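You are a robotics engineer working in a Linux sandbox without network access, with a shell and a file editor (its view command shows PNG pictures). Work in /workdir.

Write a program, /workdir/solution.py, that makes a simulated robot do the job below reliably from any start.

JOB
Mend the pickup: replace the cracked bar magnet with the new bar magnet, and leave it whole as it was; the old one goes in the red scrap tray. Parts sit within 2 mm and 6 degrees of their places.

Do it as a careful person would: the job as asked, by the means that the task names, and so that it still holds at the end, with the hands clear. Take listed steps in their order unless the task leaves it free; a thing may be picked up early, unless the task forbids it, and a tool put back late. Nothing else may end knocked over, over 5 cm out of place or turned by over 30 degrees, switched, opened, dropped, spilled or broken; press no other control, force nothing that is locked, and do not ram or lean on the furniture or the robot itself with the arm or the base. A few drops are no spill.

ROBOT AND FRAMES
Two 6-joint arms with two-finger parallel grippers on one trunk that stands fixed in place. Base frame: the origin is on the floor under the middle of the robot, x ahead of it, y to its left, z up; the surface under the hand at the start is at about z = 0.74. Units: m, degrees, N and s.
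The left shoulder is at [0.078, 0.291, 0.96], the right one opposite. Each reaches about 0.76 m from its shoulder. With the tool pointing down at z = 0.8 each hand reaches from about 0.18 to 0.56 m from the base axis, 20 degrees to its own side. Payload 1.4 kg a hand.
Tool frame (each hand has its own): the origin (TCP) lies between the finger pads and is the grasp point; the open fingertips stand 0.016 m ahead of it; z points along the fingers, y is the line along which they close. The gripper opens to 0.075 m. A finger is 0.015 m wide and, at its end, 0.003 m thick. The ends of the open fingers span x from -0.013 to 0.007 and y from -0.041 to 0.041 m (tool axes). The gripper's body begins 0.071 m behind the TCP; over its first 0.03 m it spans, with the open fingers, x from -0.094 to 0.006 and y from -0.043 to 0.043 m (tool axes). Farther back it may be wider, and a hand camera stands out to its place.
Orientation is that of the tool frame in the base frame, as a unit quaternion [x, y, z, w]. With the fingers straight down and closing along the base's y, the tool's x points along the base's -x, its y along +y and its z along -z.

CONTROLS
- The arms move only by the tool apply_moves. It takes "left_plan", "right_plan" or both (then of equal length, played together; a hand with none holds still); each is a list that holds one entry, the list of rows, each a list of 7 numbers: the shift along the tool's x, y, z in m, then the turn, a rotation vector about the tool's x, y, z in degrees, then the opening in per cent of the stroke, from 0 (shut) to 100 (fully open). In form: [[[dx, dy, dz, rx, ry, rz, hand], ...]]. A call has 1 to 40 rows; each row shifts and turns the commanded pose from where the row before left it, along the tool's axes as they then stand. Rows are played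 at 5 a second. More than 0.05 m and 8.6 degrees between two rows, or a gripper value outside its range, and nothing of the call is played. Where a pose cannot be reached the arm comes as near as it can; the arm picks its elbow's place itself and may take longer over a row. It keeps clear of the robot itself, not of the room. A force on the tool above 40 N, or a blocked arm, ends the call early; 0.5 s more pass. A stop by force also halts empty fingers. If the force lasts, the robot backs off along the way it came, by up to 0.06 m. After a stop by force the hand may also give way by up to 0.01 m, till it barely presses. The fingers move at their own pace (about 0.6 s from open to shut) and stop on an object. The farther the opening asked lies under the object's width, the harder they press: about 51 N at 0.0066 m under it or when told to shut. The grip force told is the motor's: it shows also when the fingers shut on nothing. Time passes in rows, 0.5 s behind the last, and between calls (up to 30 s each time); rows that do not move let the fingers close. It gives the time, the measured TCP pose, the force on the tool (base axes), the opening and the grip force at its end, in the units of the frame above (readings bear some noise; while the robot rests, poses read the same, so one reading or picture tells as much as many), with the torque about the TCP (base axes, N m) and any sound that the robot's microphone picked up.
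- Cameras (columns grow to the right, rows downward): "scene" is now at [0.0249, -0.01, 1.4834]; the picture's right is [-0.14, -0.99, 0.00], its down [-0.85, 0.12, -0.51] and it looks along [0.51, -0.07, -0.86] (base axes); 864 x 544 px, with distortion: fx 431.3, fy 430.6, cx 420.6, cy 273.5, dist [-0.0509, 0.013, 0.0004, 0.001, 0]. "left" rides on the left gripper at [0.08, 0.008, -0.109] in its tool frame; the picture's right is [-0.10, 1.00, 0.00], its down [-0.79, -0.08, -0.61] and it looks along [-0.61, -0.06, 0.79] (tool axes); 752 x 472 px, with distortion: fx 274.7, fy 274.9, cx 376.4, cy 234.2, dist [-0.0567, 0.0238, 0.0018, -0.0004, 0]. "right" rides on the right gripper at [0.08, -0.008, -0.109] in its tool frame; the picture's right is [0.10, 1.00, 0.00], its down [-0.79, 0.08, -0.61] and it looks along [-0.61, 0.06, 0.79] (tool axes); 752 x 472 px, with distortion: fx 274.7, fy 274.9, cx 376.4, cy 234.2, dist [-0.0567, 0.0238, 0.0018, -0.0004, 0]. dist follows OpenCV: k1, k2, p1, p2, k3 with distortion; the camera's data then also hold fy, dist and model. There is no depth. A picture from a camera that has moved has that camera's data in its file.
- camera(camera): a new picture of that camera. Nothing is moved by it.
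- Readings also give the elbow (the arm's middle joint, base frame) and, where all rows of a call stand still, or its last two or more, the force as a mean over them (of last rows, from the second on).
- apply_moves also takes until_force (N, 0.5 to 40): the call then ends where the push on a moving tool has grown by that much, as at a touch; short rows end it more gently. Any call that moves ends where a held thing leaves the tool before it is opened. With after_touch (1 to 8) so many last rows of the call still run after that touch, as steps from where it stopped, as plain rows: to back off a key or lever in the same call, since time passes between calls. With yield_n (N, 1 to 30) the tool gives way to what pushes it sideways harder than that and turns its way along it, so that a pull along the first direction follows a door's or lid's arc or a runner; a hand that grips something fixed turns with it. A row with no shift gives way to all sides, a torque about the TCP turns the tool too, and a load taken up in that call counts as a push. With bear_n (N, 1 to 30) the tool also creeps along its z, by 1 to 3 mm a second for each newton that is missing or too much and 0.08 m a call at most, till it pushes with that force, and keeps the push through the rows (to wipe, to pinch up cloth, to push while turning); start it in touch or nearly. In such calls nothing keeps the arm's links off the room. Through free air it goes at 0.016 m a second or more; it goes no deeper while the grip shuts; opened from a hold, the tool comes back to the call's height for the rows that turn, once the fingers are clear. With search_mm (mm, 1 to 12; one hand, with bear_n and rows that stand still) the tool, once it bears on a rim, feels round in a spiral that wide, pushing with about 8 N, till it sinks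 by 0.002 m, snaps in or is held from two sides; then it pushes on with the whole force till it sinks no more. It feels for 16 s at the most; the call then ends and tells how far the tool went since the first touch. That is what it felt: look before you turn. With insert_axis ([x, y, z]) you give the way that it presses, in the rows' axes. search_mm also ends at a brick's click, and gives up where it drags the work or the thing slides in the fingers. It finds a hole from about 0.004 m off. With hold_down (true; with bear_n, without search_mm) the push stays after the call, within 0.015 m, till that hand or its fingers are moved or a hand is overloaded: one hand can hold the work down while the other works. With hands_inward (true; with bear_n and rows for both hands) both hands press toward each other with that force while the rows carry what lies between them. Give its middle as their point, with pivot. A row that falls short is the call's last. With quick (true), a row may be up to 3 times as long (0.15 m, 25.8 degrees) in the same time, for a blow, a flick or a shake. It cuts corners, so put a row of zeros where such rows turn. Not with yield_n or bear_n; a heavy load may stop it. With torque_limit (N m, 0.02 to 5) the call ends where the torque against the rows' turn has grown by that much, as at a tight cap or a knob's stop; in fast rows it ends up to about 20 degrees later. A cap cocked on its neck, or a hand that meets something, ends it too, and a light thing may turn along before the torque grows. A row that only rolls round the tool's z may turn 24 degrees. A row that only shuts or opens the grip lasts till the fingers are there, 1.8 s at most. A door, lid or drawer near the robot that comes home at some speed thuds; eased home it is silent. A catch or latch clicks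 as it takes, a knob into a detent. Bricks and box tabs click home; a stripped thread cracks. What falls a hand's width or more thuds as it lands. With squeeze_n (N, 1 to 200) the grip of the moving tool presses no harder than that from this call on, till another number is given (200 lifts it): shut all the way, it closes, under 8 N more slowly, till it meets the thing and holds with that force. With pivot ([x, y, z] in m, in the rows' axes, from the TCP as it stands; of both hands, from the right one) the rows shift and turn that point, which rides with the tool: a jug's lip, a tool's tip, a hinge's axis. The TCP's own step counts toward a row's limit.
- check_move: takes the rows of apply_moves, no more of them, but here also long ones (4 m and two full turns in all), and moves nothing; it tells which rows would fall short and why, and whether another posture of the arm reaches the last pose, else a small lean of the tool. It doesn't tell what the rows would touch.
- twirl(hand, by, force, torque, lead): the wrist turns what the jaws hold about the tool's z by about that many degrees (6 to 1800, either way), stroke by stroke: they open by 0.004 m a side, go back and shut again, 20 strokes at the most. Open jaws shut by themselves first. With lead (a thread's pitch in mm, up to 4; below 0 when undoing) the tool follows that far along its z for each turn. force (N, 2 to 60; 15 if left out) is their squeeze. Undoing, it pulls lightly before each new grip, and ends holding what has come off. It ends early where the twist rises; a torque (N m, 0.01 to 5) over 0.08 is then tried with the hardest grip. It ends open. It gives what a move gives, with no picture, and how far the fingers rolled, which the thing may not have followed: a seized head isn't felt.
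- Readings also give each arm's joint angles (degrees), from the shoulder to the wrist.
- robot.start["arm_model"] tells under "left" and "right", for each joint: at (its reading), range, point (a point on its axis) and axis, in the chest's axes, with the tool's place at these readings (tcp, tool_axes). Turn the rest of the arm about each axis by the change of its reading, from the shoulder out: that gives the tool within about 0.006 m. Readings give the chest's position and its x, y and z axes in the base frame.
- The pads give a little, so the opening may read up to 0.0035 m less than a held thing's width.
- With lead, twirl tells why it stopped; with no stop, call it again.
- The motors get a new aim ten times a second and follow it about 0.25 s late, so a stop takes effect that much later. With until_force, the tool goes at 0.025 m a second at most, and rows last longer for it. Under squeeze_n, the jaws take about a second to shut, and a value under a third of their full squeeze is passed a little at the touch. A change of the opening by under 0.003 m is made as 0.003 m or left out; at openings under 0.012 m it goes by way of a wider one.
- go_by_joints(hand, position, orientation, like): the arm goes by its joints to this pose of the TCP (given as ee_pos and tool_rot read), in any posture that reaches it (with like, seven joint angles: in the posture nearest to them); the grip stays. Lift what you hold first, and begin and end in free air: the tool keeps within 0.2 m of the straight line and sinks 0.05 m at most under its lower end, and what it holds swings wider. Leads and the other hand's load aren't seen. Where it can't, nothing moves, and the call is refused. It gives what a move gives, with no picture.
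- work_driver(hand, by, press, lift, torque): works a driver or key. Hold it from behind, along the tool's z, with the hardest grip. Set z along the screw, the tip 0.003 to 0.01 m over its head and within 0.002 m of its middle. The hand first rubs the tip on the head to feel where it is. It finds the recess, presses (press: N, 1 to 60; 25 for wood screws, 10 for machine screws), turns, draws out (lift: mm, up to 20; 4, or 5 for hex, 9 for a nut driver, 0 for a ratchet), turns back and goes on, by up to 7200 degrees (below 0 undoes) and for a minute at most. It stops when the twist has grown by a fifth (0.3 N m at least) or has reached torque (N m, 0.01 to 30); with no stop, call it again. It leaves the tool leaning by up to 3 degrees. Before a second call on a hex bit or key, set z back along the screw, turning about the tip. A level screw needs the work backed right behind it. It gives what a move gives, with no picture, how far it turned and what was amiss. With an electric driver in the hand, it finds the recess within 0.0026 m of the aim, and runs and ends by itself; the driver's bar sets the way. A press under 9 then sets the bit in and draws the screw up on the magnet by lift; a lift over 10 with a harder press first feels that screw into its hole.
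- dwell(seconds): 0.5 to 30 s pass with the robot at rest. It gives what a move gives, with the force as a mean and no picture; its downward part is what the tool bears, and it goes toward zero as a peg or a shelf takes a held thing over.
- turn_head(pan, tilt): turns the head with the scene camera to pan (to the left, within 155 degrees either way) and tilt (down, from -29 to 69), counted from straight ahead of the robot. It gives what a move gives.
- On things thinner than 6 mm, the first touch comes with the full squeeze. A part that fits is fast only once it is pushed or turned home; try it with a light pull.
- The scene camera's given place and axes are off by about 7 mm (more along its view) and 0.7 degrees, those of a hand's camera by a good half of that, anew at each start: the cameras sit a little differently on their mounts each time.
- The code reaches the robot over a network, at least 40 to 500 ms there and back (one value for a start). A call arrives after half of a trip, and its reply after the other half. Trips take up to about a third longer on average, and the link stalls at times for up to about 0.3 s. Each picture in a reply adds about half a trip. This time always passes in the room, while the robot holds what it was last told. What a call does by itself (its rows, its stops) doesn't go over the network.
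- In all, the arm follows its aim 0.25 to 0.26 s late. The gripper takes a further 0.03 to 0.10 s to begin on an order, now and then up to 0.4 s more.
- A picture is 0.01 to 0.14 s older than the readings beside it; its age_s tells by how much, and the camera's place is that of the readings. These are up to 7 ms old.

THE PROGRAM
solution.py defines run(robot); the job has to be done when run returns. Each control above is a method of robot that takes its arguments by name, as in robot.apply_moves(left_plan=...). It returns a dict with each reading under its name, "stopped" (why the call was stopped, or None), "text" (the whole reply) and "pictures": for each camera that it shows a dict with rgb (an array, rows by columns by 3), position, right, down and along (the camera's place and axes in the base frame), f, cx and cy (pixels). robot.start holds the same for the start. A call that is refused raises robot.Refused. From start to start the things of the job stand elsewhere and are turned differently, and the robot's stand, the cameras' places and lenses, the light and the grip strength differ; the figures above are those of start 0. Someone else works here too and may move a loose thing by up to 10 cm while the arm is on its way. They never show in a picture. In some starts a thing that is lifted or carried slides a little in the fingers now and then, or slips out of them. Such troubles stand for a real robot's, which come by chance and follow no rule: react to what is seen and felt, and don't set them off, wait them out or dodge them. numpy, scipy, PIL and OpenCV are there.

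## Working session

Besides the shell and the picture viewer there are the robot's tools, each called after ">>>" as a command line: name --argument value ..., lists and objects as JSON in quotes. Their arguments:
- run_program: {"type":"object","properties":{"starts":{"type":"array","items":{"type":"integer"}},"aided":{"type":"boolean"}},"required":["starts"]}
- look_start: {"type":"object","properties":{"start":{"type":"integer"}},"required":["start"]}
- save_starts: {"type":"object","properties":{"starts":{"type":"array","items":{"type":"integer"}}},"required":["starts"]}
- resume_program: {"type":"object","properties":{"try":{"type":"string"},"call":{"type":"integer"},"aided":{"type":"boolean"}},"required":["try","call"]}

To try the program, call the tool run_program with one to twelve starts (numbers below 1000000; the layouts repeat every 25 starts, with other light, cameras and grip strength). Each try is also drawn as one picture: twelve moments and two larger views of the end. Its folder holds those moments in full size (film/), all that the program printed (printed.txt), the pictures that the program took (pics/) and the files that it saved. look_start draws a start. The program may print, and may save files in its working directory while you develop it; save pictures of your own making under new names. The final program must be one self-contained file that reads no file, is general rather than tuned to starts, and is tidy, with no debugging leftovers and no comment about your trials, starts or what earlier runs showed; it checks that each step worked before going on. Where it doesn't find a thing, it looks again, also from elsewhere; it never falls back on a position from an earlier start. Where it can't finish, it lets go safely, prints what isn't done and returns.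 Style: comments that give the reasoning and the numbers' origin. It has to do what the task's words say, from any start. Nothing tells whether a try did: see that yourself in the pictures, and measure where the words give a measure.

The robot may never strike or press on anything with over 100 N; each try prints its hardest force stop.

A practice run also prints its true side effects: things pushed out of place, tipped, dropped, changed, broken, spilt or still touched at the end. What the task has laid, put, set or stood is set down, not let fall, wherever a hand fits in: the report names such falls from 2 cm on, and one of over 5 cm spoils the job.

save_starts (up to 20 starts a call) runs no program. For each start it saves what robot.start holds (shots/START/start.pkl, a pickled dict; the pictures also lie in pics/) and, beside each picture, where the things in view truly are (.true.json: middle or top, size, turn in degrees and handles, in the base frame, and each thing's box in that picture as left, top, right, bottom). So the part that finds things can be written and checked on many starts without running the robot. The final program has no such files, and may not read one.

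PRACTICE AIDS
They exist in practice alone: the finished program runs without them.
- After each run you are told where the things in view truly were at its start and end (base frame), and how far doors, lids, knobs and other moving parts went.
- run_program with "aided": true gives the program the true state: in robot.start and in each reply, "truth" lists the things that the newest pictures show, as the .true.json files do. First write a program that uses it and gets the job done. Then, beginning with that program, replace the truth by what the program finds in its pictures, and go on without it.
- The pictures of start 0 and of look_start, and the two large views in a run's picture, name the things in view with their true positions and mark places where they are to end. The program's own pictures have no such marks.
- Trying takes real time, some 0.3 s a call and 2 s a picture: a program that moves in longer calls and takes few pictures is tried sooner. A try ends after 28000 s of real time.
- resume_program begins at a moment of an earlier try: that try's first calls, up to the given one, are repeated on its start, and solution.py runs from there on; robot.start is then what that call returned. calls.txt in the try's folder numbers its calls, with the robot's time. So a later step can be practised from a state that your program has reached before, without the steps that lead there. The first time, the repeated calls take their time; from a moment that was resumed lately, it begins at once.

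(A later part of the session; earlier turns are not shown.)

>>> run_program --starts '[0]' --aided true

```text
start 0: the program ran to its end; ended at 30 s after 27 calls; force stops 0; side effects: soap cover is still touched; picture: runs/004_start0/film.png
truly, at the start (base frame, m): new bar magnet middle [0.382, 0.03, 0.743], turned 75.0 degrees; wound bobbin middle [0.495, 0.08, 0.782], turned -90.0 degrees; pickup cover middle [0.495, 0.08, 0.779], turned -90.0 degrees; red scrap tray top [0.505, -0.21, 0.744], turned -90.0 degrees; magnet rest middle [0.425, -0.09, 0.744], turned -90.0 degrees; red scrap tray middle [0.505, -0.21, 0.752], turned -90.0 degrees; pickup leaflet middle [0.678, 0.198, 0.873], turned -88.0 degrees
truly, at the end (base frame, m): new bar magnet middle [0.382, 0.03, 0.743], turned 75.0 degrees; wound bobbin middle [0.495, 0.08, 0.782], turned -90.0 degrees; pickup cover middle [0.495, 0.08, 0.779], turned -90.0 degrees; red scrap tray top [0.505, -0.21, 0.744], turned -90.0 degrees; pickup leaflet middle [0.678, 0.198, 0.873], turned -88.0 degrees; magnet rest middle [0.425, -0.09, 0.744], turned -90.0 degrees; red scrap tray middle [0.505, -0.21, 0.752], turned -90.0 degrees
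flet', 'centre': [0.678, 0.198, 0.873], 'size': [0.42, 0.193, 0.265], 'yaw': -88.0, 'tilt': 0, 'foot_top_z': [0.74, 1.005]}]
cmd [ 0.3  -0.33  0.95] err [-0.0012  0.0009  0.0004] [-0.3438  0.573   0.1146] None [] [-0.4, -0.2, -0.4]
t: 5.3
left_ee_pos: [0.2963, 0.3507, 0.9516]
left_tool_rot: [-0.002, 1.0, 0.005, -0.004]
left_wrist_force: [-1.6, -0.2, -0.4]
left_moment: [0.03, 0.03, -0.01]
left_opening: 0.075
left_finger_force: 0.2
left_joint angles: [-9.9, 3.5, 0.0, 107.5, 69.3, 90.6, -9.7]
left_elbow: [0.0962, 0.3061, 1.224]
right_ee_pos: [0.2989, -0.3298, 0.9505]
right_tool_rot: [0.001, 1.0, -0.003, -0.004]
right_wrist_force: [1.6, 1.1, -0.4]
right_moment: [-0.05, 0.0, -0.01]
right_opening: 0.075
right_finger_force: 0.0
right_joint angles: [-5.8, 3.6, 0.0, 107.7, 69.2, 90.3, -5.8]
right_elbow: [0.096, -0.3039, 1.2232]
chest position: [0.0001, 0.0002, 0.96]
chest axes: [[1.0, 0.0, 0.0], [0.0, 1.0, 0.0], [0.0, 0.0, 1.0]]
head pan, tilt: [14.9, 45.0]
taken dict_keys(['stopped', 'text', 'taken', 'truth', 'pictures'])
cmd [0.4  0.2  0.93] err [-0.0005  0.0006  0.0026] [-0.2431  0.0929 -0.4211] None [] [2.6, -0.5, 1.0]
cmd [0.42 0.2  0.88] err [ 0.0029 -0.0012  0.0043] [-0.6864 -0.0282  0.4597] None [] [1.0, -0.3, 1.9]
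cmd [0.44 0.08 0.9 ] err [0.0033 0.0025 0.0052] [ 0.1146 -1.2605  0.    ] None [] [-2.5, 1.9, -0.7]
cmd [0.495 0.08  0.86 ] err [-0.0194  0.0019  0.011 ] [0.8021 0.6875 0.3438] None [] [0.5, 0.0, 0.2]
cmd [0.495 0.08  0.83 ] err [-0.0139 -0.001   0.0152] [-0.1146 -1.2605  0.3438] None [] [-6.1, 2.6, -1.6]
cmd [0.495 0.08  0.83 ] err [-0.0141 -0.0004  0.0169] [-0.2292 -1.375   0.3438] None [] [-6.0, 1.9, -2.5]
cmd [0.495 0.08  0.83 ] err [-0.014  -0.0004  0.0169] [-0.2292 -1.4896  0.3438] None [] [-5.6, 2.8, -0.9]
cmd [0.495 0.08  0.84 ] err [-0.0171  0.0029  0.0031] [ 0.4049  0.7288 -0.4049] None [] [6.0, -1.7, -0.5]
cmd [0.495 0.08  0.84 ] err [-0.0132  0.0012  0.0164] [-0.3438 -1.0313  0.5729] None [] [0.8, -0.1, 0.6]
cmd [0.495 0.08  0.84 ] err [-0.018   0.0042  0.0014] [0.7293 1.2155 0.6483] None [] [2.4, -1.8, -0.5]
cmd [ 0.425 -0.09   0.84 ] err [ 0.0245  0.1207 -0.0018] [  0.2401   2.1611 -60.1512] None [] [1.8, -0.8, -1.9]
cmd [ 0.425 -0.09   0.8  ] err [0.0331 0.1133 0.017 ] [ -0.3602  -2.0411 -60.1518] None [] [-1.4, 1.8, 0.7]
cmd [0.382 0.03  0.8  ] err [0.1318 0.0551 0.0195] [  0.1199  -3.2384 -59.7306] None [] [-2.8, 0.7, 1.2]
cmd [0.382 0.03  0.8  ] err [ 0.1156  0.0649 -0.0049] [ -0.1199   2.7588 -59.7347] None [] [1.6, 0.1, -1.2]
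```

```bash
cd /workdir; ls runs/004_start0 runs/004_start0/pics; cat runs/004_start0/calls.txt | cut -c1-400; head -c 3500 runs/004_start0/printed.txt
```

```text
runs/004_start0:
calls.txt
film
film.png
pics
printed.txt
solution.py

runs/004_start0/pics:
000_left.json
000_left.png
000_right.json
000_right.png
000_scene.json
000_scene.png
005_scene.json
005_scene.png
007_left.json
007_left.png
009_left.json
009_left.png
013_left.json
013_left.png
015_left.json
015_left.png
020_left.json
020_left.png
024_left.json
024_left.png
028_left.json
028_left.png
030_left.json
030_left.png
032_left.json
032_left.png
1 2.0 s apply_moves
2 4.0 s apply_moves
3 5.3 s turn_head
4 5.3 s camera
5 7.5 s apply_moves
6 7.5 s camera
7 8.5 s apply_moves
8 8.6 s camera
9 10.5 s apply_moves
10 11.7 s apply_moves
11 11.7 s camera
12 12.7 s apply_moves
13 12.8 s camera
14 14.2 s apply_moves
15 15.5 s apply_moves
16 18.7 s apply_moves
17 18.8 s camera
18 21.8 s apply_moves
19 24.8 s apply_moves
20 24.9 s camera
21 26.4 s apply_moves
22 27.4 s apply_moves
23 27.5 s camera
24 28.9 s apply_moves
25 29.0 s camera
26 30.2 s apply_moves
27 30.2 s camera
cmd [0.3  0.35 0.95] err [-0.0036  0.0006  0.0016] [0.5729 0.4584 0.2292] None [] [-1.9, -1.2, -0.2]
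t: 2.0
left_ee_pos: [0.2964, 0.3506, 0.9516]
left_tool_rot: [-0.002, 1.0, 0.005, -0.004]
left_wrist_force: [-1.9, -1.2, -0.2]
left_moment: [0.02, 0.02, 0.03]
left_opening: 0.075
left_finger_force: 0.1
left_joint angles: [-9.9, 3.5, 0.0, 107.5, 69.3, 90.6, -9.7]
left_elbow: [0.0962, 0.3061, 1.224]
right_ee_pos: [0.3143, -0.1302, 0.9768]
right_tool_rot: [-0.001, 1.0, 0.007, 0.017]
right_wrist_force: [0.2, -0.2, 0.7]
right_moment: [0.04, 0.01, -0.01]
right_opening: 0.075
right_finger_force: 0.1
right_joint angles: [29.8, 13.6, 0.0, 89.7, 74.6, 90.3, 29.8]
right_elbow: [0.1312, -0.2589, 1.217]
left joints allow a turn about the tool's z of: [110.0, -130.0]
chest position: [0.0001, 0.0002, 0.96]
chest axes: [[1.0, 0.0, 0.0], [0.0, 1.0, 0.0], [0.0, 0.0, 1.0]]
head pan, tilt: [-8.0, 59.3]
dict_keys(['stopped', 'text', 't', 'left_ee_pos', 'left_tool_rot', 'left_wrist_force', 'left_moment', 'left_opening', 'left_finger_force', 'left_joint angles', 'left_elbow', 'right_ee_pos', 'right_tool_rot', 'right_wrist_force', 'right_moment', 'right_opening', 'right_finger_force', 'right_joint angles', 'right_elbow', "left joints allow a turn about the tool's z of", 'chest position', 'chest axes', 'head pan, tilt', 'truth', 'pictures'])
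[{'name': 'new bar magnet', 'centre': [0.382, 0.03, 0.743], 'size': [0.056, 0.012, 0.006], 'yaw': 75.0, 'tilt': 0, 'foot_top_z': [0.74, 0.746]}, {'name': 'wound bobbin', 'centre': [0.495, 0.08, 0.782], 'size': [0.08, 0.029, 0.012], 'yaw': -90.0, 'tilt': 0, 'foot_top_z': [0.776, 0.788]}, {'name': 'pickup cover', 'centre': [0.495, 0.08, 0.779], 'size': [0.087, 0.036, 0.022], 'yaw': -90.0, 'tilt': 0, 'foot_top_z': [0.768, 0.79]}, {'name': 'red scrap tray', 'top': [0.505, -0.21, 0.744], 'size': [0.124, 0.084], 'yaw': -90.0}, {'name': 'magnet rest', 'centre': [0.425, -0.09, 0.744], 'size': [0.05, 0.032, 0.008], 'yaw': -90.0, 'tilt': 0, 'foot_top_z': [0.74, 0.748]}, {'name': 'red scrap tray', 'centre': [0.505, -0.21, 0.752], 'size': [0.13, 0.09, 0.024], 'yaw': -90.0, 'tilt': 0, 'foot_top_z': [0.74, 0.764]}, {'name': 'pickup leaflet', 'centre': [0.678, 0.198, 0.873], 'size': [0.42, 0.193, 0.265], 'yaw': -88.0, 'tilt': 0, 'foot_top_z': [0.74, 1.005]}]
cmd [ 0.3  -0.33  0.95] err [-0.0012  0.0009  0.0004] [-0.3438  0.573   0.1146] None [] [-0.4, -0.2, -0.4]
t: 5.3
left_ee_pos: [0.2963, 0.3507, 0.9516]
left_tool_rot: [-0.002, 1.0, 0.005, -0.004]
left_wrist_force: [-1.6, -0.2, -0.4]
left_moment: [0.03, 0.03, -0.01]
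left_opening: 0.075
left_finger_force: 0.2
left_joint angles: [-9.9, 3.5, 0.0, 107.5, 69.3, 90.6, -9.7]
left_elbow: [0.0962, 0.3061, 1.224]
right_ee_pos: [0.2989, -0.3298, 0.9505]
right_tool_rot: [0.001, 1.0, -0.003, -0.004]
right_wrist_force: [1.6, 1.1, -0.4]
right_moment: [-0.05, 0.0, -0.01]
right_opening: 0.075
right_finger_force: 0.0
right_joint angles: [-5.8, 3.6, 0.0, 107.7, 69.2, 90.3, -5.8]
right_elbow: [0.096, -0.3039, 1.2232]
chest position: [0.0001, 0.0002, 0.96]
chest axes: [[1.0, 0.0, 0.0], [0.0, 1.0, 0.0], [0.0, 0.0, 1.0]]
head pan, tilt: [14.9, 45.0]
taken dict_keys(['stopped', 'text', 'taken', 'truth', 'pictures'])
cmd [0.4  0.2  0.93] err [-0.0005  0.0006  0.0026] [-0.2431  0.0929 -0.4211] None [] [2.6, -0.5, 1.0]
cmd [0.42 0.2  0.88] err [ 0.0029 -0.0012  0.0043] [-0.6864 -0.0282  0.4597] None [] [1.0, -0.3, 1.9]
cmd [0.44 0.08 0.9 ] err [0.0033 0.0025 0.0052] [ 0.1146 -1.2605  0.    ] None [] [-2.5, 1.9, -0
```

View /workdir/runs/004_start0/film.png

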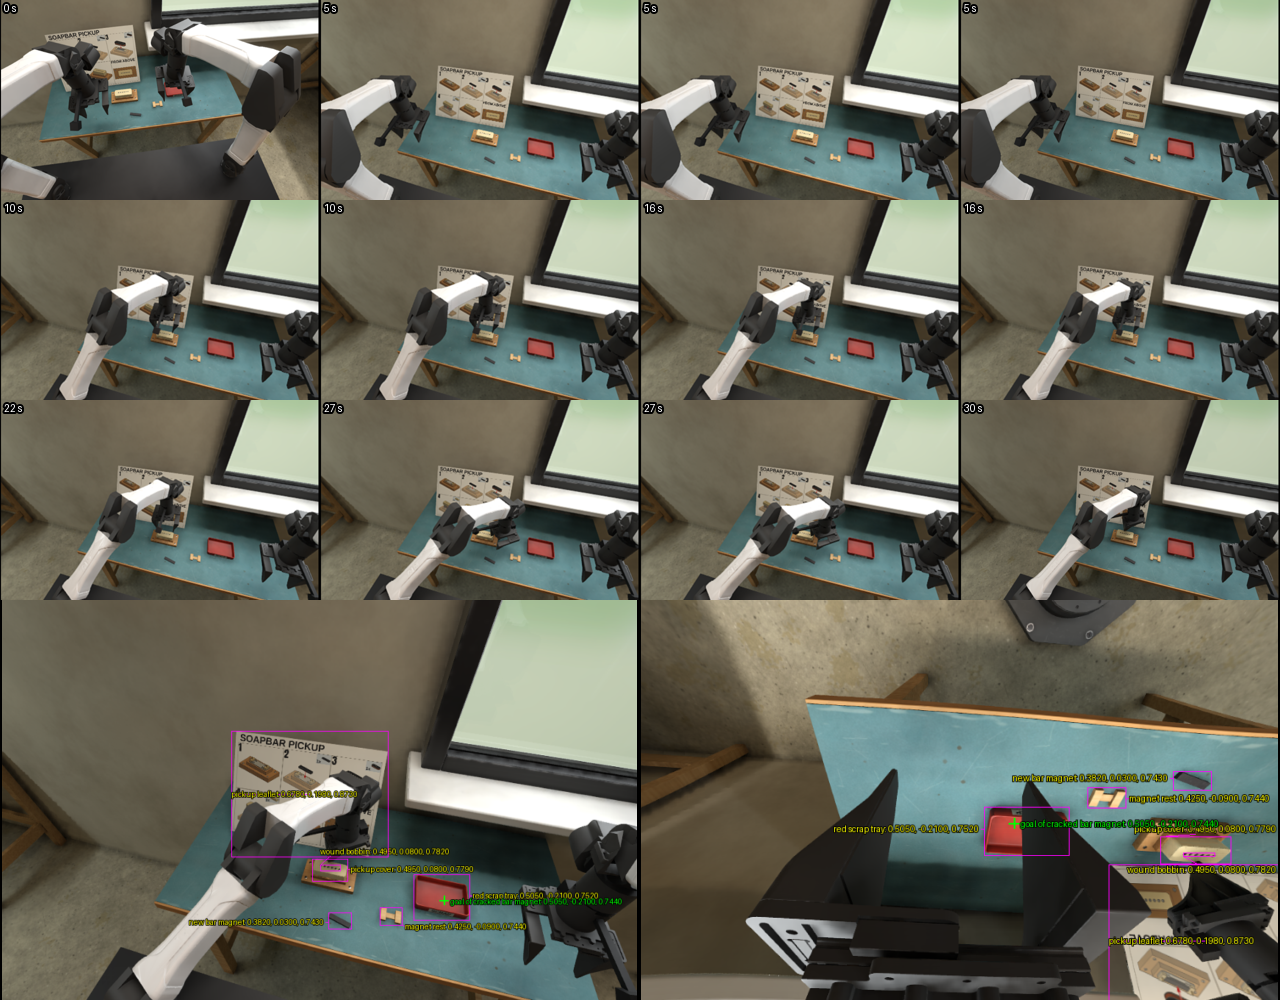

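```bash
cd /workdir; python3 -c "
from PIL import Image
a=Image.open('runs/004_start0/pics/005_scene.png').crop((300,170,520,420)).resize((880,1000),Image.LANCZOS)
b=Image.open('runs/004_start0/pics/009_left.png').rotate(180)
c=Image.open('runs/004_start0/pics/007_left.png').rotate(180)
W=Image.new('RGB',(880+752,1000));W.paste(a,(0,0));W.paste(b,(880,0));W.paste(c,(880,480));W.save('pics/m1.png')
W=Image.new('RGB',(752*2,472*2))
for i,n in enumerate(['013','015','020','024']): W.paste(Image.open(f'runs/004_start0/pics/{n}_left.png'),(i%2*752,i//2*472))
W.save('pics/m2.png')
"
```

```text
(no output)
```

View /workdir/pics/m1.png

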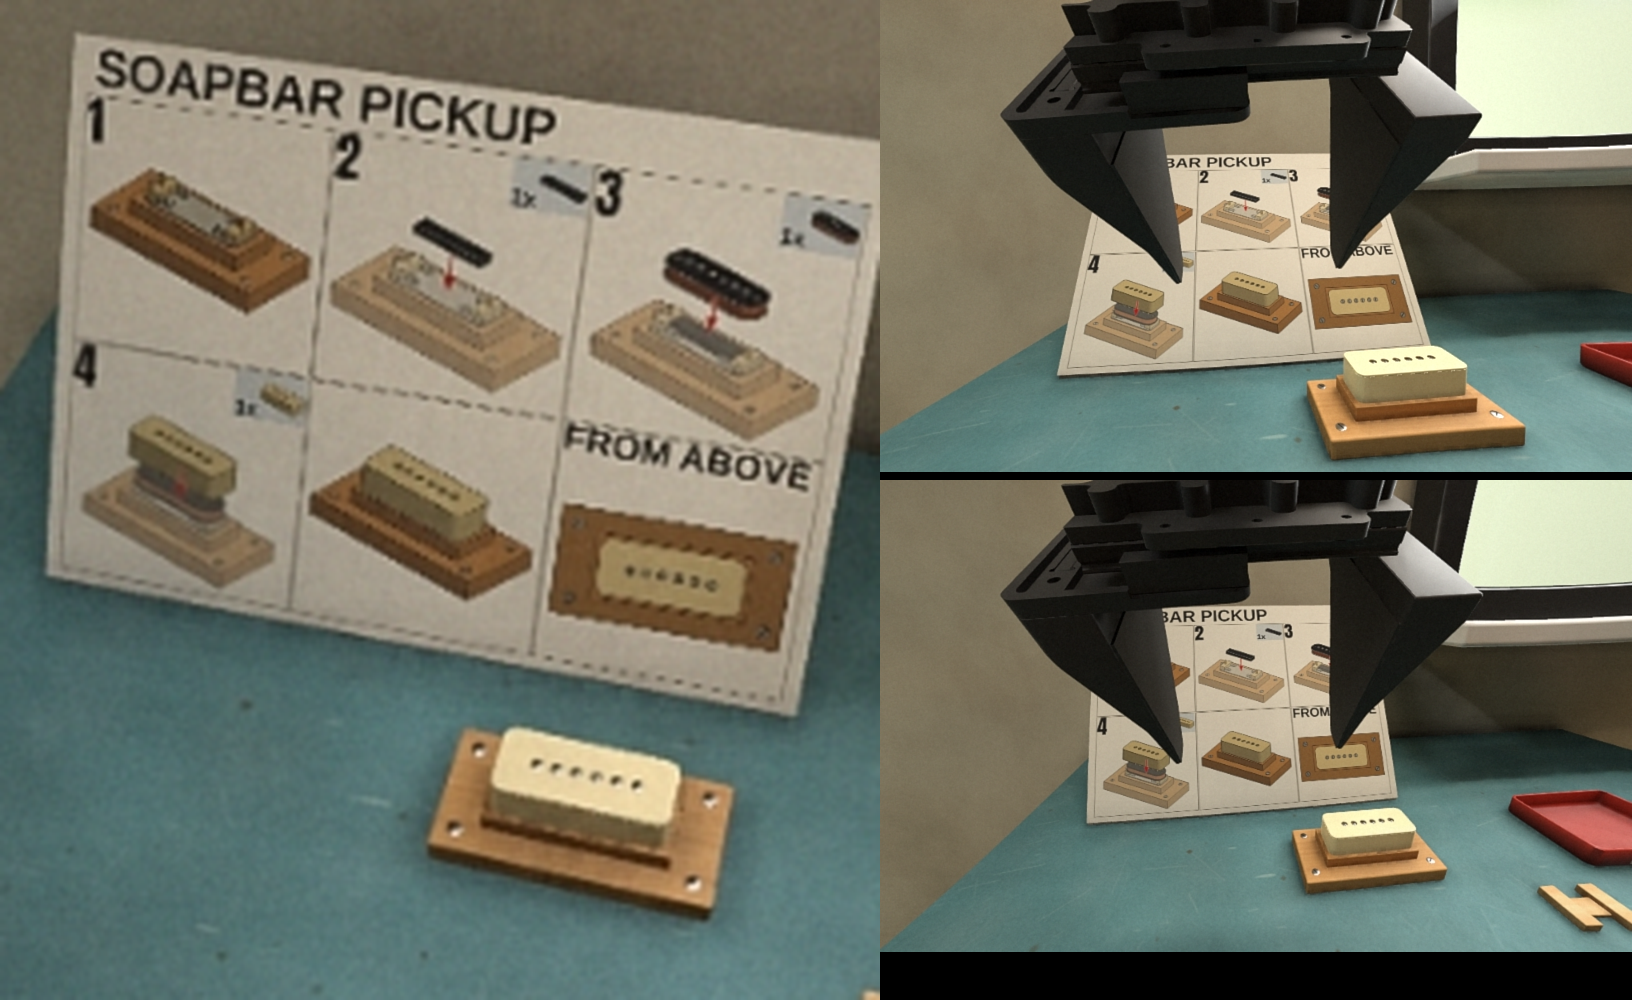

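View /workdir/pics/m2.png

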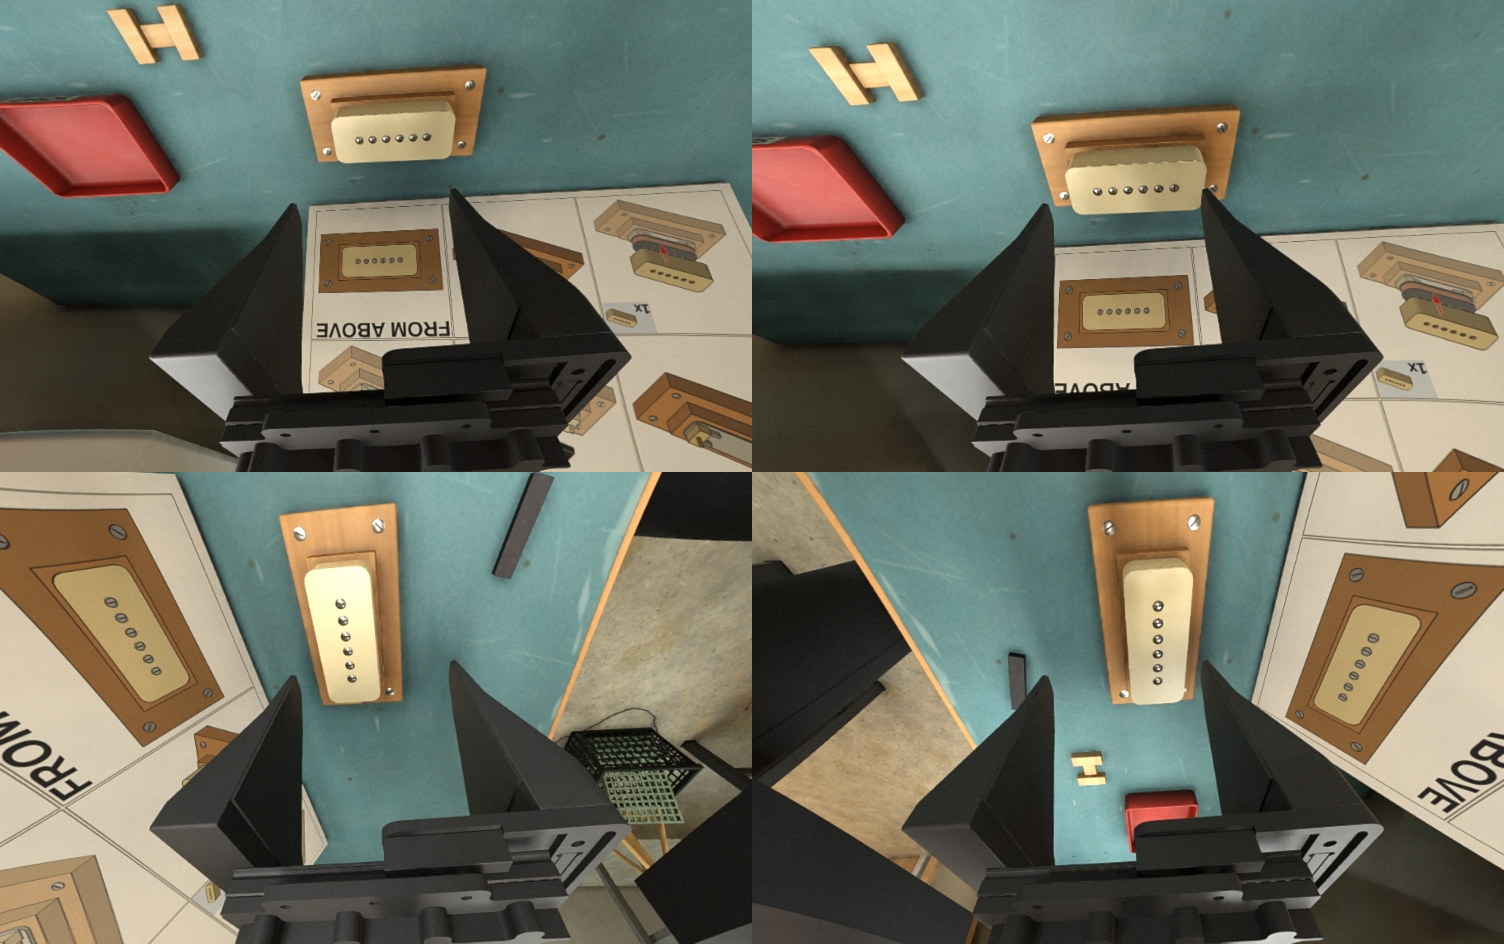

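```bash
cd /workdir; mkdir -p dev; cat > dev/kin.py <<'E'
import numpy as np, pickle
from scipy.spatial.transform import Rotation as Rot
np.set_printoptions(precision=4,suppress=True,linewidth=200)
class Kin:
    def __init__(s,start,h):
        m=start['arm_model'][h];use=[i for i,a in enumerate(m['axis']) if np.linalg.norm(a)>.5]
        C=np.array(start['chest axes']).T;c=np.array(start['chest position'])
        s.at=np.array(m['at'])[use];s.range=np.array(m['range'])[use]
        s.pt=np.array(m['point'])[use]@C.T+c;s.ax=np.array(m['axis'])[use]@C.T;s.ax/=np.linalg.norm(s.ax,axis=1)[:,None]
        s.tcp=C@np.array(m['tcp'])+c;s.R=Rot.from_matrix(C@np.array(m['tool_axes']).T).as_matrix();s.use=use
    def fk(s,q):
        R=np.eye(3);t=np.zeros(3);P=[];A=[]
        for a,p,d in zip(s.ax,s.pt,np.radians(q-s.at)):
            P.append(R@p+t);A.append(R@a)
            K=np.array([[0,-a[2],a[1]],[a[2],0,-a[0]],[-a[1],a[0],0]]);Q=np.eye(3)+np.sin(d)*K+(1-np.cos(d))*K@K
            t=t+R@(p-Q@p);R=R@Q
        p=R@s.tcp+t;P=np.array(P);A=np.array(A)
        return p,R@s.R,np.vstack([np.cross(A,p-P).T,A.T]),P
    def ik(s,p,R,q=None):
        q=s.at.copy() if q is None else q.copy()
        for i in range(60):
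            pp,RR,J,_=s.fk(q)
            e=np.r_[p-pp,.2*Rot.from_matrix(R@RR.T).as_rotvec()];J[3:]*=.2
            if np.linalg.norm(e)<2e-5:return q
            d=J.T@np.linalg.solve(J@J.T+1e-5*np.eye(6),e);d*=min(1,.4/np.abs(d).max())
            q=np.clip(q+np.degrees(d),s.range[:,0],s.range[:,1])
        return None
def pose(yaw,pitch=0,roll=0):
    return (Rot.from_euler('z',yaw,degrees=True)*Rot.from_euler('y',-pitch,degrees=True)*Rot.from_euler('x',roll,degrees=True)*Rot.from_quat([0,1,0,0])).as_matrix()
if __name__=='__main__':
    st=pickle.load(open('shots/0/start.pkl','rb'));K=Kin(st,'left')
    print(K.fk(np.array([-9.9, 3.5, 107.5, 69.3, 90.6, -9.7]))[0])
    print(K.ik(np.array([.495,.08,.86]),pose(0)),K.ik(np.array([.476,.08,.86]),pose(0)))
    for P,y0 in [((.545,.08),0),((.495,.03),0),((.545,.23),0),((.495,.18),0),((.435,.124),45)]:
      for yaw in (90,-90):
        for pitch in (-30,-20,-10,0,10,20,30,40):
            r=[K.ik(np.array([*P,z]),pose(yaw+y0,pitch)) for z in (.78,.85)]
            if r[0] is not None: print(P,yaw,pitch,np.round(r[0]),None if r[1] is None else np.round(r[1]))
E
python3 dev/kin.py
cat > solution.py <<'E'
import numpy as np, pickle
from scipy.spatial.transform import Rotation as Rot
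np.set_printoptions(precision=4,suppress=True,linewidth=200)
def down(yaw=0,pitch=0):
    return Rot.from_euler('z',yaw,degrees=True)*Rot.from_euler('y',-pitch,degrees=True)*Rot.from_quat([0,1,0,0])
class Arm:
    def __init__(s,robot,h):
        s.r=robot;s.h=h;s.last=robot.start
        s.p=np.array(robot.start[h+'_ee_pos']);s.R=Rot.from_quat(robot.start[h+'_tool_rot']);s.g=100
    def go(s,p,R,g=None,step=0.03,hold=0,**kw):
        p=np.array(p,float)
        if g is not None: s.g=g
        rv=(s.R.inv()*R).as_rotvec()
        n=max(1,int(np.ceil(max(np.linalg.norm(p-s.p)/step,np.degrees(np.linalg.norm(rv))/8))))
        rows=[];Rc=s.R
        for i in range(n):
            rows.append([*Rc.inv().apply((p-s.p)/n),*np.degrees(rv/n),s.g]);Rc=Rc*Rot.from_rotvec(rv/n)
        rows+=[[0,0,0,0,0,0,s.g]]*hold
        o=s.r.apply_moves(**{s.h+'_plan':[[list(map(float,r)) for r in rows]]},**kw)
        s.p=p;s.R=R
        ex=[l for l in o['text'].split('\n') if not l.startswith(('left_','right_','chest','head','t:','left joints','right joints'))]
        print(o['t'],'cmd',p,'err',1000*(np.array(o[s.h+'_ee_pos'])-p),np.degrees((Rot.from_quat(o[s.h+'_tool_rot'])*R.inv()).as_rotvec()).round(1),o['stopped'],o[s.h+'_wrist_force'],o[s.h+'_joint angles'],ex)
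        return o
def run(robot):
    L=Arm(robot,'left');Rr=Arm(robot,'right')
    Rr.go([0.30,-0.33,0.95],down(0))
    R=down(-90,20)
    p=np.array([.45,.13,.86])
    L.go(p,R)
    L.go(p,R)
    for ax in range(3):
        print('axis',ax)
        for sg in (1,-1):
            for i in range(8):
                p=p+sg*0.001*np.eye(3)[ax];L.go(p,R)
    for i in range(3):
        for d in ([.03,0,0],[0,.03,0],[0,0,.03],[-.03,0,0],[0,-.03,0],[0,0,-.03]):
            L.go(p+d,R);L.go(p,R,step=[.03,.01,.003][i])
    L.go([.6,.0,.86],R)
    L.go([.6,.0,.86],R)
    L.go(p,R)
    o=robot.check_move(left_plan=[[[-.1,-.3,0,0,0,0,100]]]);print(o)
E
```

```text
[0.2966 0.3508 0.9517]
None [25.5853 65.0432 32.1138 82.8355 90.0004 25.5894]
(0.545, 0.08) 90 -30 [ 12.  63.  64.  46.  61. 103.] [ 12.  57.  60.  56.  61. 103.]
(0.545, 0.08) 90 -20 [ 14.  63.  60.  52.  71. 105.] [ 14.  58.  54.  63.  71. 105.]
(0.545, 0.08) 90 -10 [ 17.  65.  53.  59.  80. 107.] [ 17.  61.  44.  72.  80. 107.]
(0.545, 0.08) 90 0 [ 20.  69.  43.  68.  90. 110.] [ 20.  69.  27.  84.  90. 110.]
(0.545, 0.08) 90 10 [ 23.  81.  17.  86.  99. 113.] None
(0.545, 0.08) -90 20 [ 23.  69.  42.  61.  72. -66.] [ 23.  69.  25.  78.  72. -66.]
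(0.545, 0.08) -90 30 [ 20.  63.  54.  52.  62. -67.] [ 20.  60.  44.  65.  62. -67.]
(0.545, 0.08) -90 40 [ 17.  61.  62.  44.  52. -68.] [ 17.  56.  55.  56.  52. -68.]
(0.495, 0.03) 90 -30 [ 19.  55.  82.  32.  62. 112.] [ 19.  47.  79.  43.  62. 112.]
(0.495, 0.03) 90 -20 [ 22.  55.  77.  41.  71. 113.] [ 22.  48.  72.  52.  71. 113.]
(0.495, 0.03) 90 -10 [ 24.  56.  70.  50.  81. 115.] [ 24.  51.  64.  61.  81. 115.]
(0.495, 0.03) 90 0 [ 27.  60.  60.  60.  90. 117.] [ 27.  56.  52.  72.  90. 117.]
(0.495, 0.03) -90 10 [ 33.  67.  45.  62.  82. -56.] [ 33.  67.  30.  78.  82. -56.]
(0.495, 0.03) -90 20 [ 30.  60.  60.  50.  73. -58.] [ 30.  56.  51.  63.  73. -58.]
(0.495, 0.03) -90 30 [ 27.  55.  70.  40.  64. -59.] [ 27.  50.  63.  52.  64. -59.]
(0.495, 0.03) -90 40 [ 24.  52.  79.  30.  54. -59.] [ 24.  46.  73.  42.  54. -59.]
(0.545, 0.23) 90 -30 [-6. 65. 61. 57. 60. 83.] [-6. 59. 57. 68. 60. 83.]
(0.545, 0.23) 90 -20 [-3. 61. 63. 56. 70. 86.] [-3. 56. 58. 68. 70. 86.]
(0.545, 0.23) 90 -10 [-0. 59. 64. 57. 80. 90.] [-0. 54. 57. 69. 80. 90.]
(0.545, 0.23) 90 0 [ 3. 59. 63. 58. 90. 93.] [ 3. 54. 55. 71. 90. 93.]
(0.545, 0.23) 90 10 [  7.  59.  60.  61. 100.  97.] [  7.  56.  51.  74. 100.  97.]
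(0.545, 0.23) 90 20 [ 10.  62.  56.  66. 110. 101.] [ 10.  58.  46.  79. 110. 101.]
(0.545, 0.23) 90 30 [ 13.  66.  49.  73. 119. 105.] [ 13.  63.  38.  86. 119. 105.]
(0.545, 0.23) 90 40 [ 16.  73.  38.  83. 128. 111.] None
(0.545, 0.23) -90 -20 [ 19.  73.  39.  74. 109. -70.] None
(0.545, 0.23) -90 -10 [ 16.  67.  49.  67. 100. -73.] [ 16.  64.  39.  80. 100. -73.]
(0.545, 0.23) -90 0 [ 13.  62.  56.  62.  90. -77.] [ 13.  59.  46.  75.  90. -77.]
(0.545, 0.23) -90 10 [ 10.  59.  60.  59.  80. -80.] [ 10.  56.  51.  71.  80. -80.]
(0.545, 0.23) -90 20 [  6.  58.  63.  57.  70. -83.] [  6.  54.  54.  69.  70. -83.]
(0.545, 0.23) -90 30 [  3.  58.  64.  56.  60. -87.] [  3.  54.  56.  68.  60. -87.]
(0.545, 0.23) -90 40 [ -0.  60.  64.  57.  50. -90.] [ -0.  55.  57.  69.  50. -90.]
(0.495, 0.18) 90 -30 [-0. 52. 87. 41. 60. 90.] [-0. 44. 83. 52. 60. 90.]
(0.495, 0.18) 90 -20 [ 3. 50. 87. 43. 70. 93.] [ 3. 42. 82. 54. 70. 93.]
(0.495, 0.18) 90 -10 [ 6. 48. 85. 45. 80. 96.] [ 6. 42. 80. 57. 80. 96.]
(0.495, 0.18) 90 0 [ 10.  48.  83.  49.  90. 100.] [ 10.  42.  76.  61.  90. 100.]
(0.495, 0.18) 90 10 [ 14.  50.  79.  54. 100. 104.] [ 14.  44.  72.  66. 100. 104.]
(0.495, 0.18) 90 20 [ 17.  53.  73.  60. 109. 108.] [ 17.  48.  66.  73. 109. 108.]
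(0.495, 0.18) 90 30 [ 21.  57.  66.  68. 118. 114.] [ 21.  53.  58.  81. 118. 114.]
(0.495, 0.18) -90 -30 [ 29.  73.  45.  78. 116. -57.] None
(0.495, 0.18) -90 -20 [ 27.  65.  57.  67. 108. -62.] [ 27.  60.  51.  79. 108. -62.]
(0.495, 0.18) -90 -10 [ 24.  58.  66.  60.  99. -66.] [ 24.  53.  59.  72.  99. -66.]
(0.495, 0.18) -90 0 [ 21.  53.  73.  54.  90. -69.] [ 21.  48.  66.  66.  90. -69.]
(0.495, 0.18) -90 10 [ 17.  50.  78.  49.  80. -73.] [ 17.  44.  71.  61.  80. -73.]
(0.495, 0.18) -90 20 [ 14.  48.  83.  45.  71. -76.] [ 14.  42.  76.  57.  71. -76.]
(0.495, 0.18) -90 30 [ 10.  47.  86.  42.  60. -79.] [ 10.  41.  79.  54.  60. -79.]
(0.495, 0.18) -90 40 [  6.  47.  87.  40.  50. -82.] [  6.  41.  82.  52.  50. -82.]
(0.435, 0.124) -90 -10 [ 28.  62.  58.  69.  93. -17.] [ 28.  58.  51.  81.  93. -17.]
(0.435, 0.124) -90 0 [ 27.  51.  77.  52.  90. -18.] [ 27.  46.  70.  64.  90. -18.]
(0.435, 0.124) -90 10 [ 26.  43.  92.  36.  87. -19.] [ 26.  36.  86.  49.  87. -19.]
(0.435, 0.124) -90 20 [ 24.  36. 105.  20.  83. -19.] [ 24.  28.  99.  34.  83. -19.]
(0.435, 0.124) -90 30 [ 23.  31. 117.   4.  79. -19.] [ 23.  22. 111.  19.  79. -19.]
(0.435, 0.124) -90 40 [ 21.  28. 127. -13.  75. -19.] [ 21.  17. 123.   3.  75. -19.]
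```

>>> run_program --starts '[0]'

```text
start 0: the program ran to its end; ended at 91 s after 91 calls; force stops 0; side effects: none; picture: runs/005_start0/film.png
truly, at the start (base frame, m): new bar magnet middle [0.382, 0.03, 0.743], turned 75.0 degrees; wound bobbin middle [0.495, 0.08, 0.782], turned -90.0 degrees; pickup cover middle [0.495, 0.08, 0.779], turned -90.0 degrees; red scrap tray top [0.505, -0.21, 0.744], turned -90.0 degrees; magnet rest middle [0.425, -0.09, 0.744], turned -90.0 degrees; red scrap tray middle [0.505, -0.21, 0.752], turned -90.0 degrees; pickup leaflet middle [0.678, 0.198, 0.873], turned -88.0 degrees
truly, at the end (base frame, m): new bar magnet middle [0.382, 0.03, 0.743], turned 75.0 degrees; wound bobbin middle [0.495, 0.08, 0.782], turned -90.0 degrees; pickup cover middle [0.495, 0.08, 0.779], turned -90.0 degrees; red scrap tray top [0.505, -0.21, 0.744], turned -90.0 degrees; magnet rest middle [0.425, -0.09, 0.744], turned -90.0 degrees; red scrap tray middle [0.505, -0.21, 0.752], turned -90.0 degrees; pickup leaflet middle [0.678, 0.198, 0.873], turned -88.0 degrees
4.2 cmd [0.45 0.13 0.83] err [ 2.2 -2.4  7.9] [-0.3 -0.6  0.1] None [0.6, -0.3, 1.4] [21.8, 35.8, 0.0, 89.3, 46.5, 71.4, -66.8] []
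65.8 cmd [0.45 0.13 0.86] err [ -3.5   0.7 -10.5] [0.5 1.3 0.1] None [-0.9, 0.3, -1.6] [21.7, 35.4, 0.0, 87.0, 51.3, 71.4, -66.9] []
66.7 cmd [0.48 0.13 0.86] err [ 0.9 -0.7  4. ] [-0.1 -0.7  0.3] None [-4.7, 1.6, 0.3] [20.3, 40.0, 0.0, 76.1, 56.0, 71.4, -68.3] []
69.2 cmd [0.45 0.13 0.86] err [-0.1  2.3 -5.8] [ 0.4  1.  -0.2] None [3.3, -0.6, 0.6] [21.3, 35.4, 0.0, 85.8, 52.4, 71.4, -67.7] []
70.0 cmd [0.45 0.16 0.86] err [-0.1 -0.5 -4.3] [0.5 0.8 0.2] None [4.0, -2.1, -1.3] [17.9, 33.4, 0.0, 88.7, 52.3, 71.4, -70.9] []
72.6 cmd [0.45 0.13 0.86] err [-3.1  4.3  1.9] [ 0.   0.4 -0.2] None [-1.5, 0.8, 0.3] [21.2, 33.5, 0.0, 87.1, 52.3, 71.3, -67.8] []
73.6 cmd [0.45 0.13 0.89] err [-0.5  2.6 -9.1] [ 0.3  0.9 -0.2] None [-0.8, 1.0, -2.3] [21.3, 33.6, 0.0, 82.6, 57.3, 71.3, -67.8] []
76.3 cmd [0.45 0.13 0.86] err [2.5 0.6 7.5] [-0.4 -0.5 -0.2] None [0.1, -0.6, 0.1] [21.4, 33.6, 0.0, 85.7, 52.5, 71.3, -67.6] []
77.1 cmd [0.42 0.13 0.86] err [-1.2  0.5 -5.3] [ 0.2  1.2 -0.3] None [3.2, -1.7, -0.2] [23.1, 29.4, 0.0, 95.3, 48.3, 71.3, -65.9] []
79.7 cmd [0.45 0.13 0.86] err [-2.1 -1.9  1.7] [-0.3 -0.2  0. ] None [-2.0, 1.0, -0.6] [21.9, 33.5, 0.0, 87.3, 51.1, 71.3, -66.7] []
80.4 cmd [0.45 0.1  0.86] err [-1.2  0.6  1.2] [-0.5 -0.2 -0.2] None [-3.8, 1.5, -0.6] [25.1, 35.8, 0.0, 83.7, 51.4, 71.5, -63.7] []
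83.0 cmd [0.45 0.13 0.86] err [-0.1 -2.5 -6.3] [0.2 0.6 0.1] None [3.1, -1.2, 0.4] [21.9, 35.3, 0.0, 86.2, 51.3, 71.4, -66.7] []
84.0 cmd [0.45 0.13 0.83] err [ 2.  -2.9  8.6] [-0.3 -0.7  0.1] None [0.0, -0.1, 1.3] [21.8, 35.8, 0.0, 89.2, 46.5, 71.4, -66.7] []
86.8 cmd [0.45 0.13 0.86] err [ -3.9   0.4 -11. ] [0.5 1.3 0.1] None [-1.2, 0.4, -1.5] [21.7, 35.4, 0.0, 87.2, 51.1, 71.4, -66.9] []
88.4 cmd [0.6  0.   0.86] err [-67.5  58.8  -5.8] [-0.   1.3 -0.2] None [0.3, 0.0, 0.5] [25.3, 73.7, 0.0, 15.1, 83.5, 71.4, -63.4] ["left hand out of reach, approached as far as the arm can: row 5 (row 5: the arm can't take that pose from this posture; short by 0.028 m and 0.0 degrees)"]
89.2 cmd [0.6  0.   0.86] err [-66.7  58.5  -6.7] [-0.   1.1 -0.2] None [0.1, -0.8, -1.2] [25.3, 74.0, 0.0, 14.6, 83.5, 71.4, -63.4] []
91.2 cmd [0.45 0.13 0.86] err [-69.   55.7  -6. ] [0.8 1.2 0.1] None [1.1, -0.3, -0.2] [17.3, 19.2, 0.0, 110.5, 45.5, 71.4, -71.5] []
{'stopped': None, 'text': 'every row is in reach', 'every row is in reach': '', 'pictures': {}}
```

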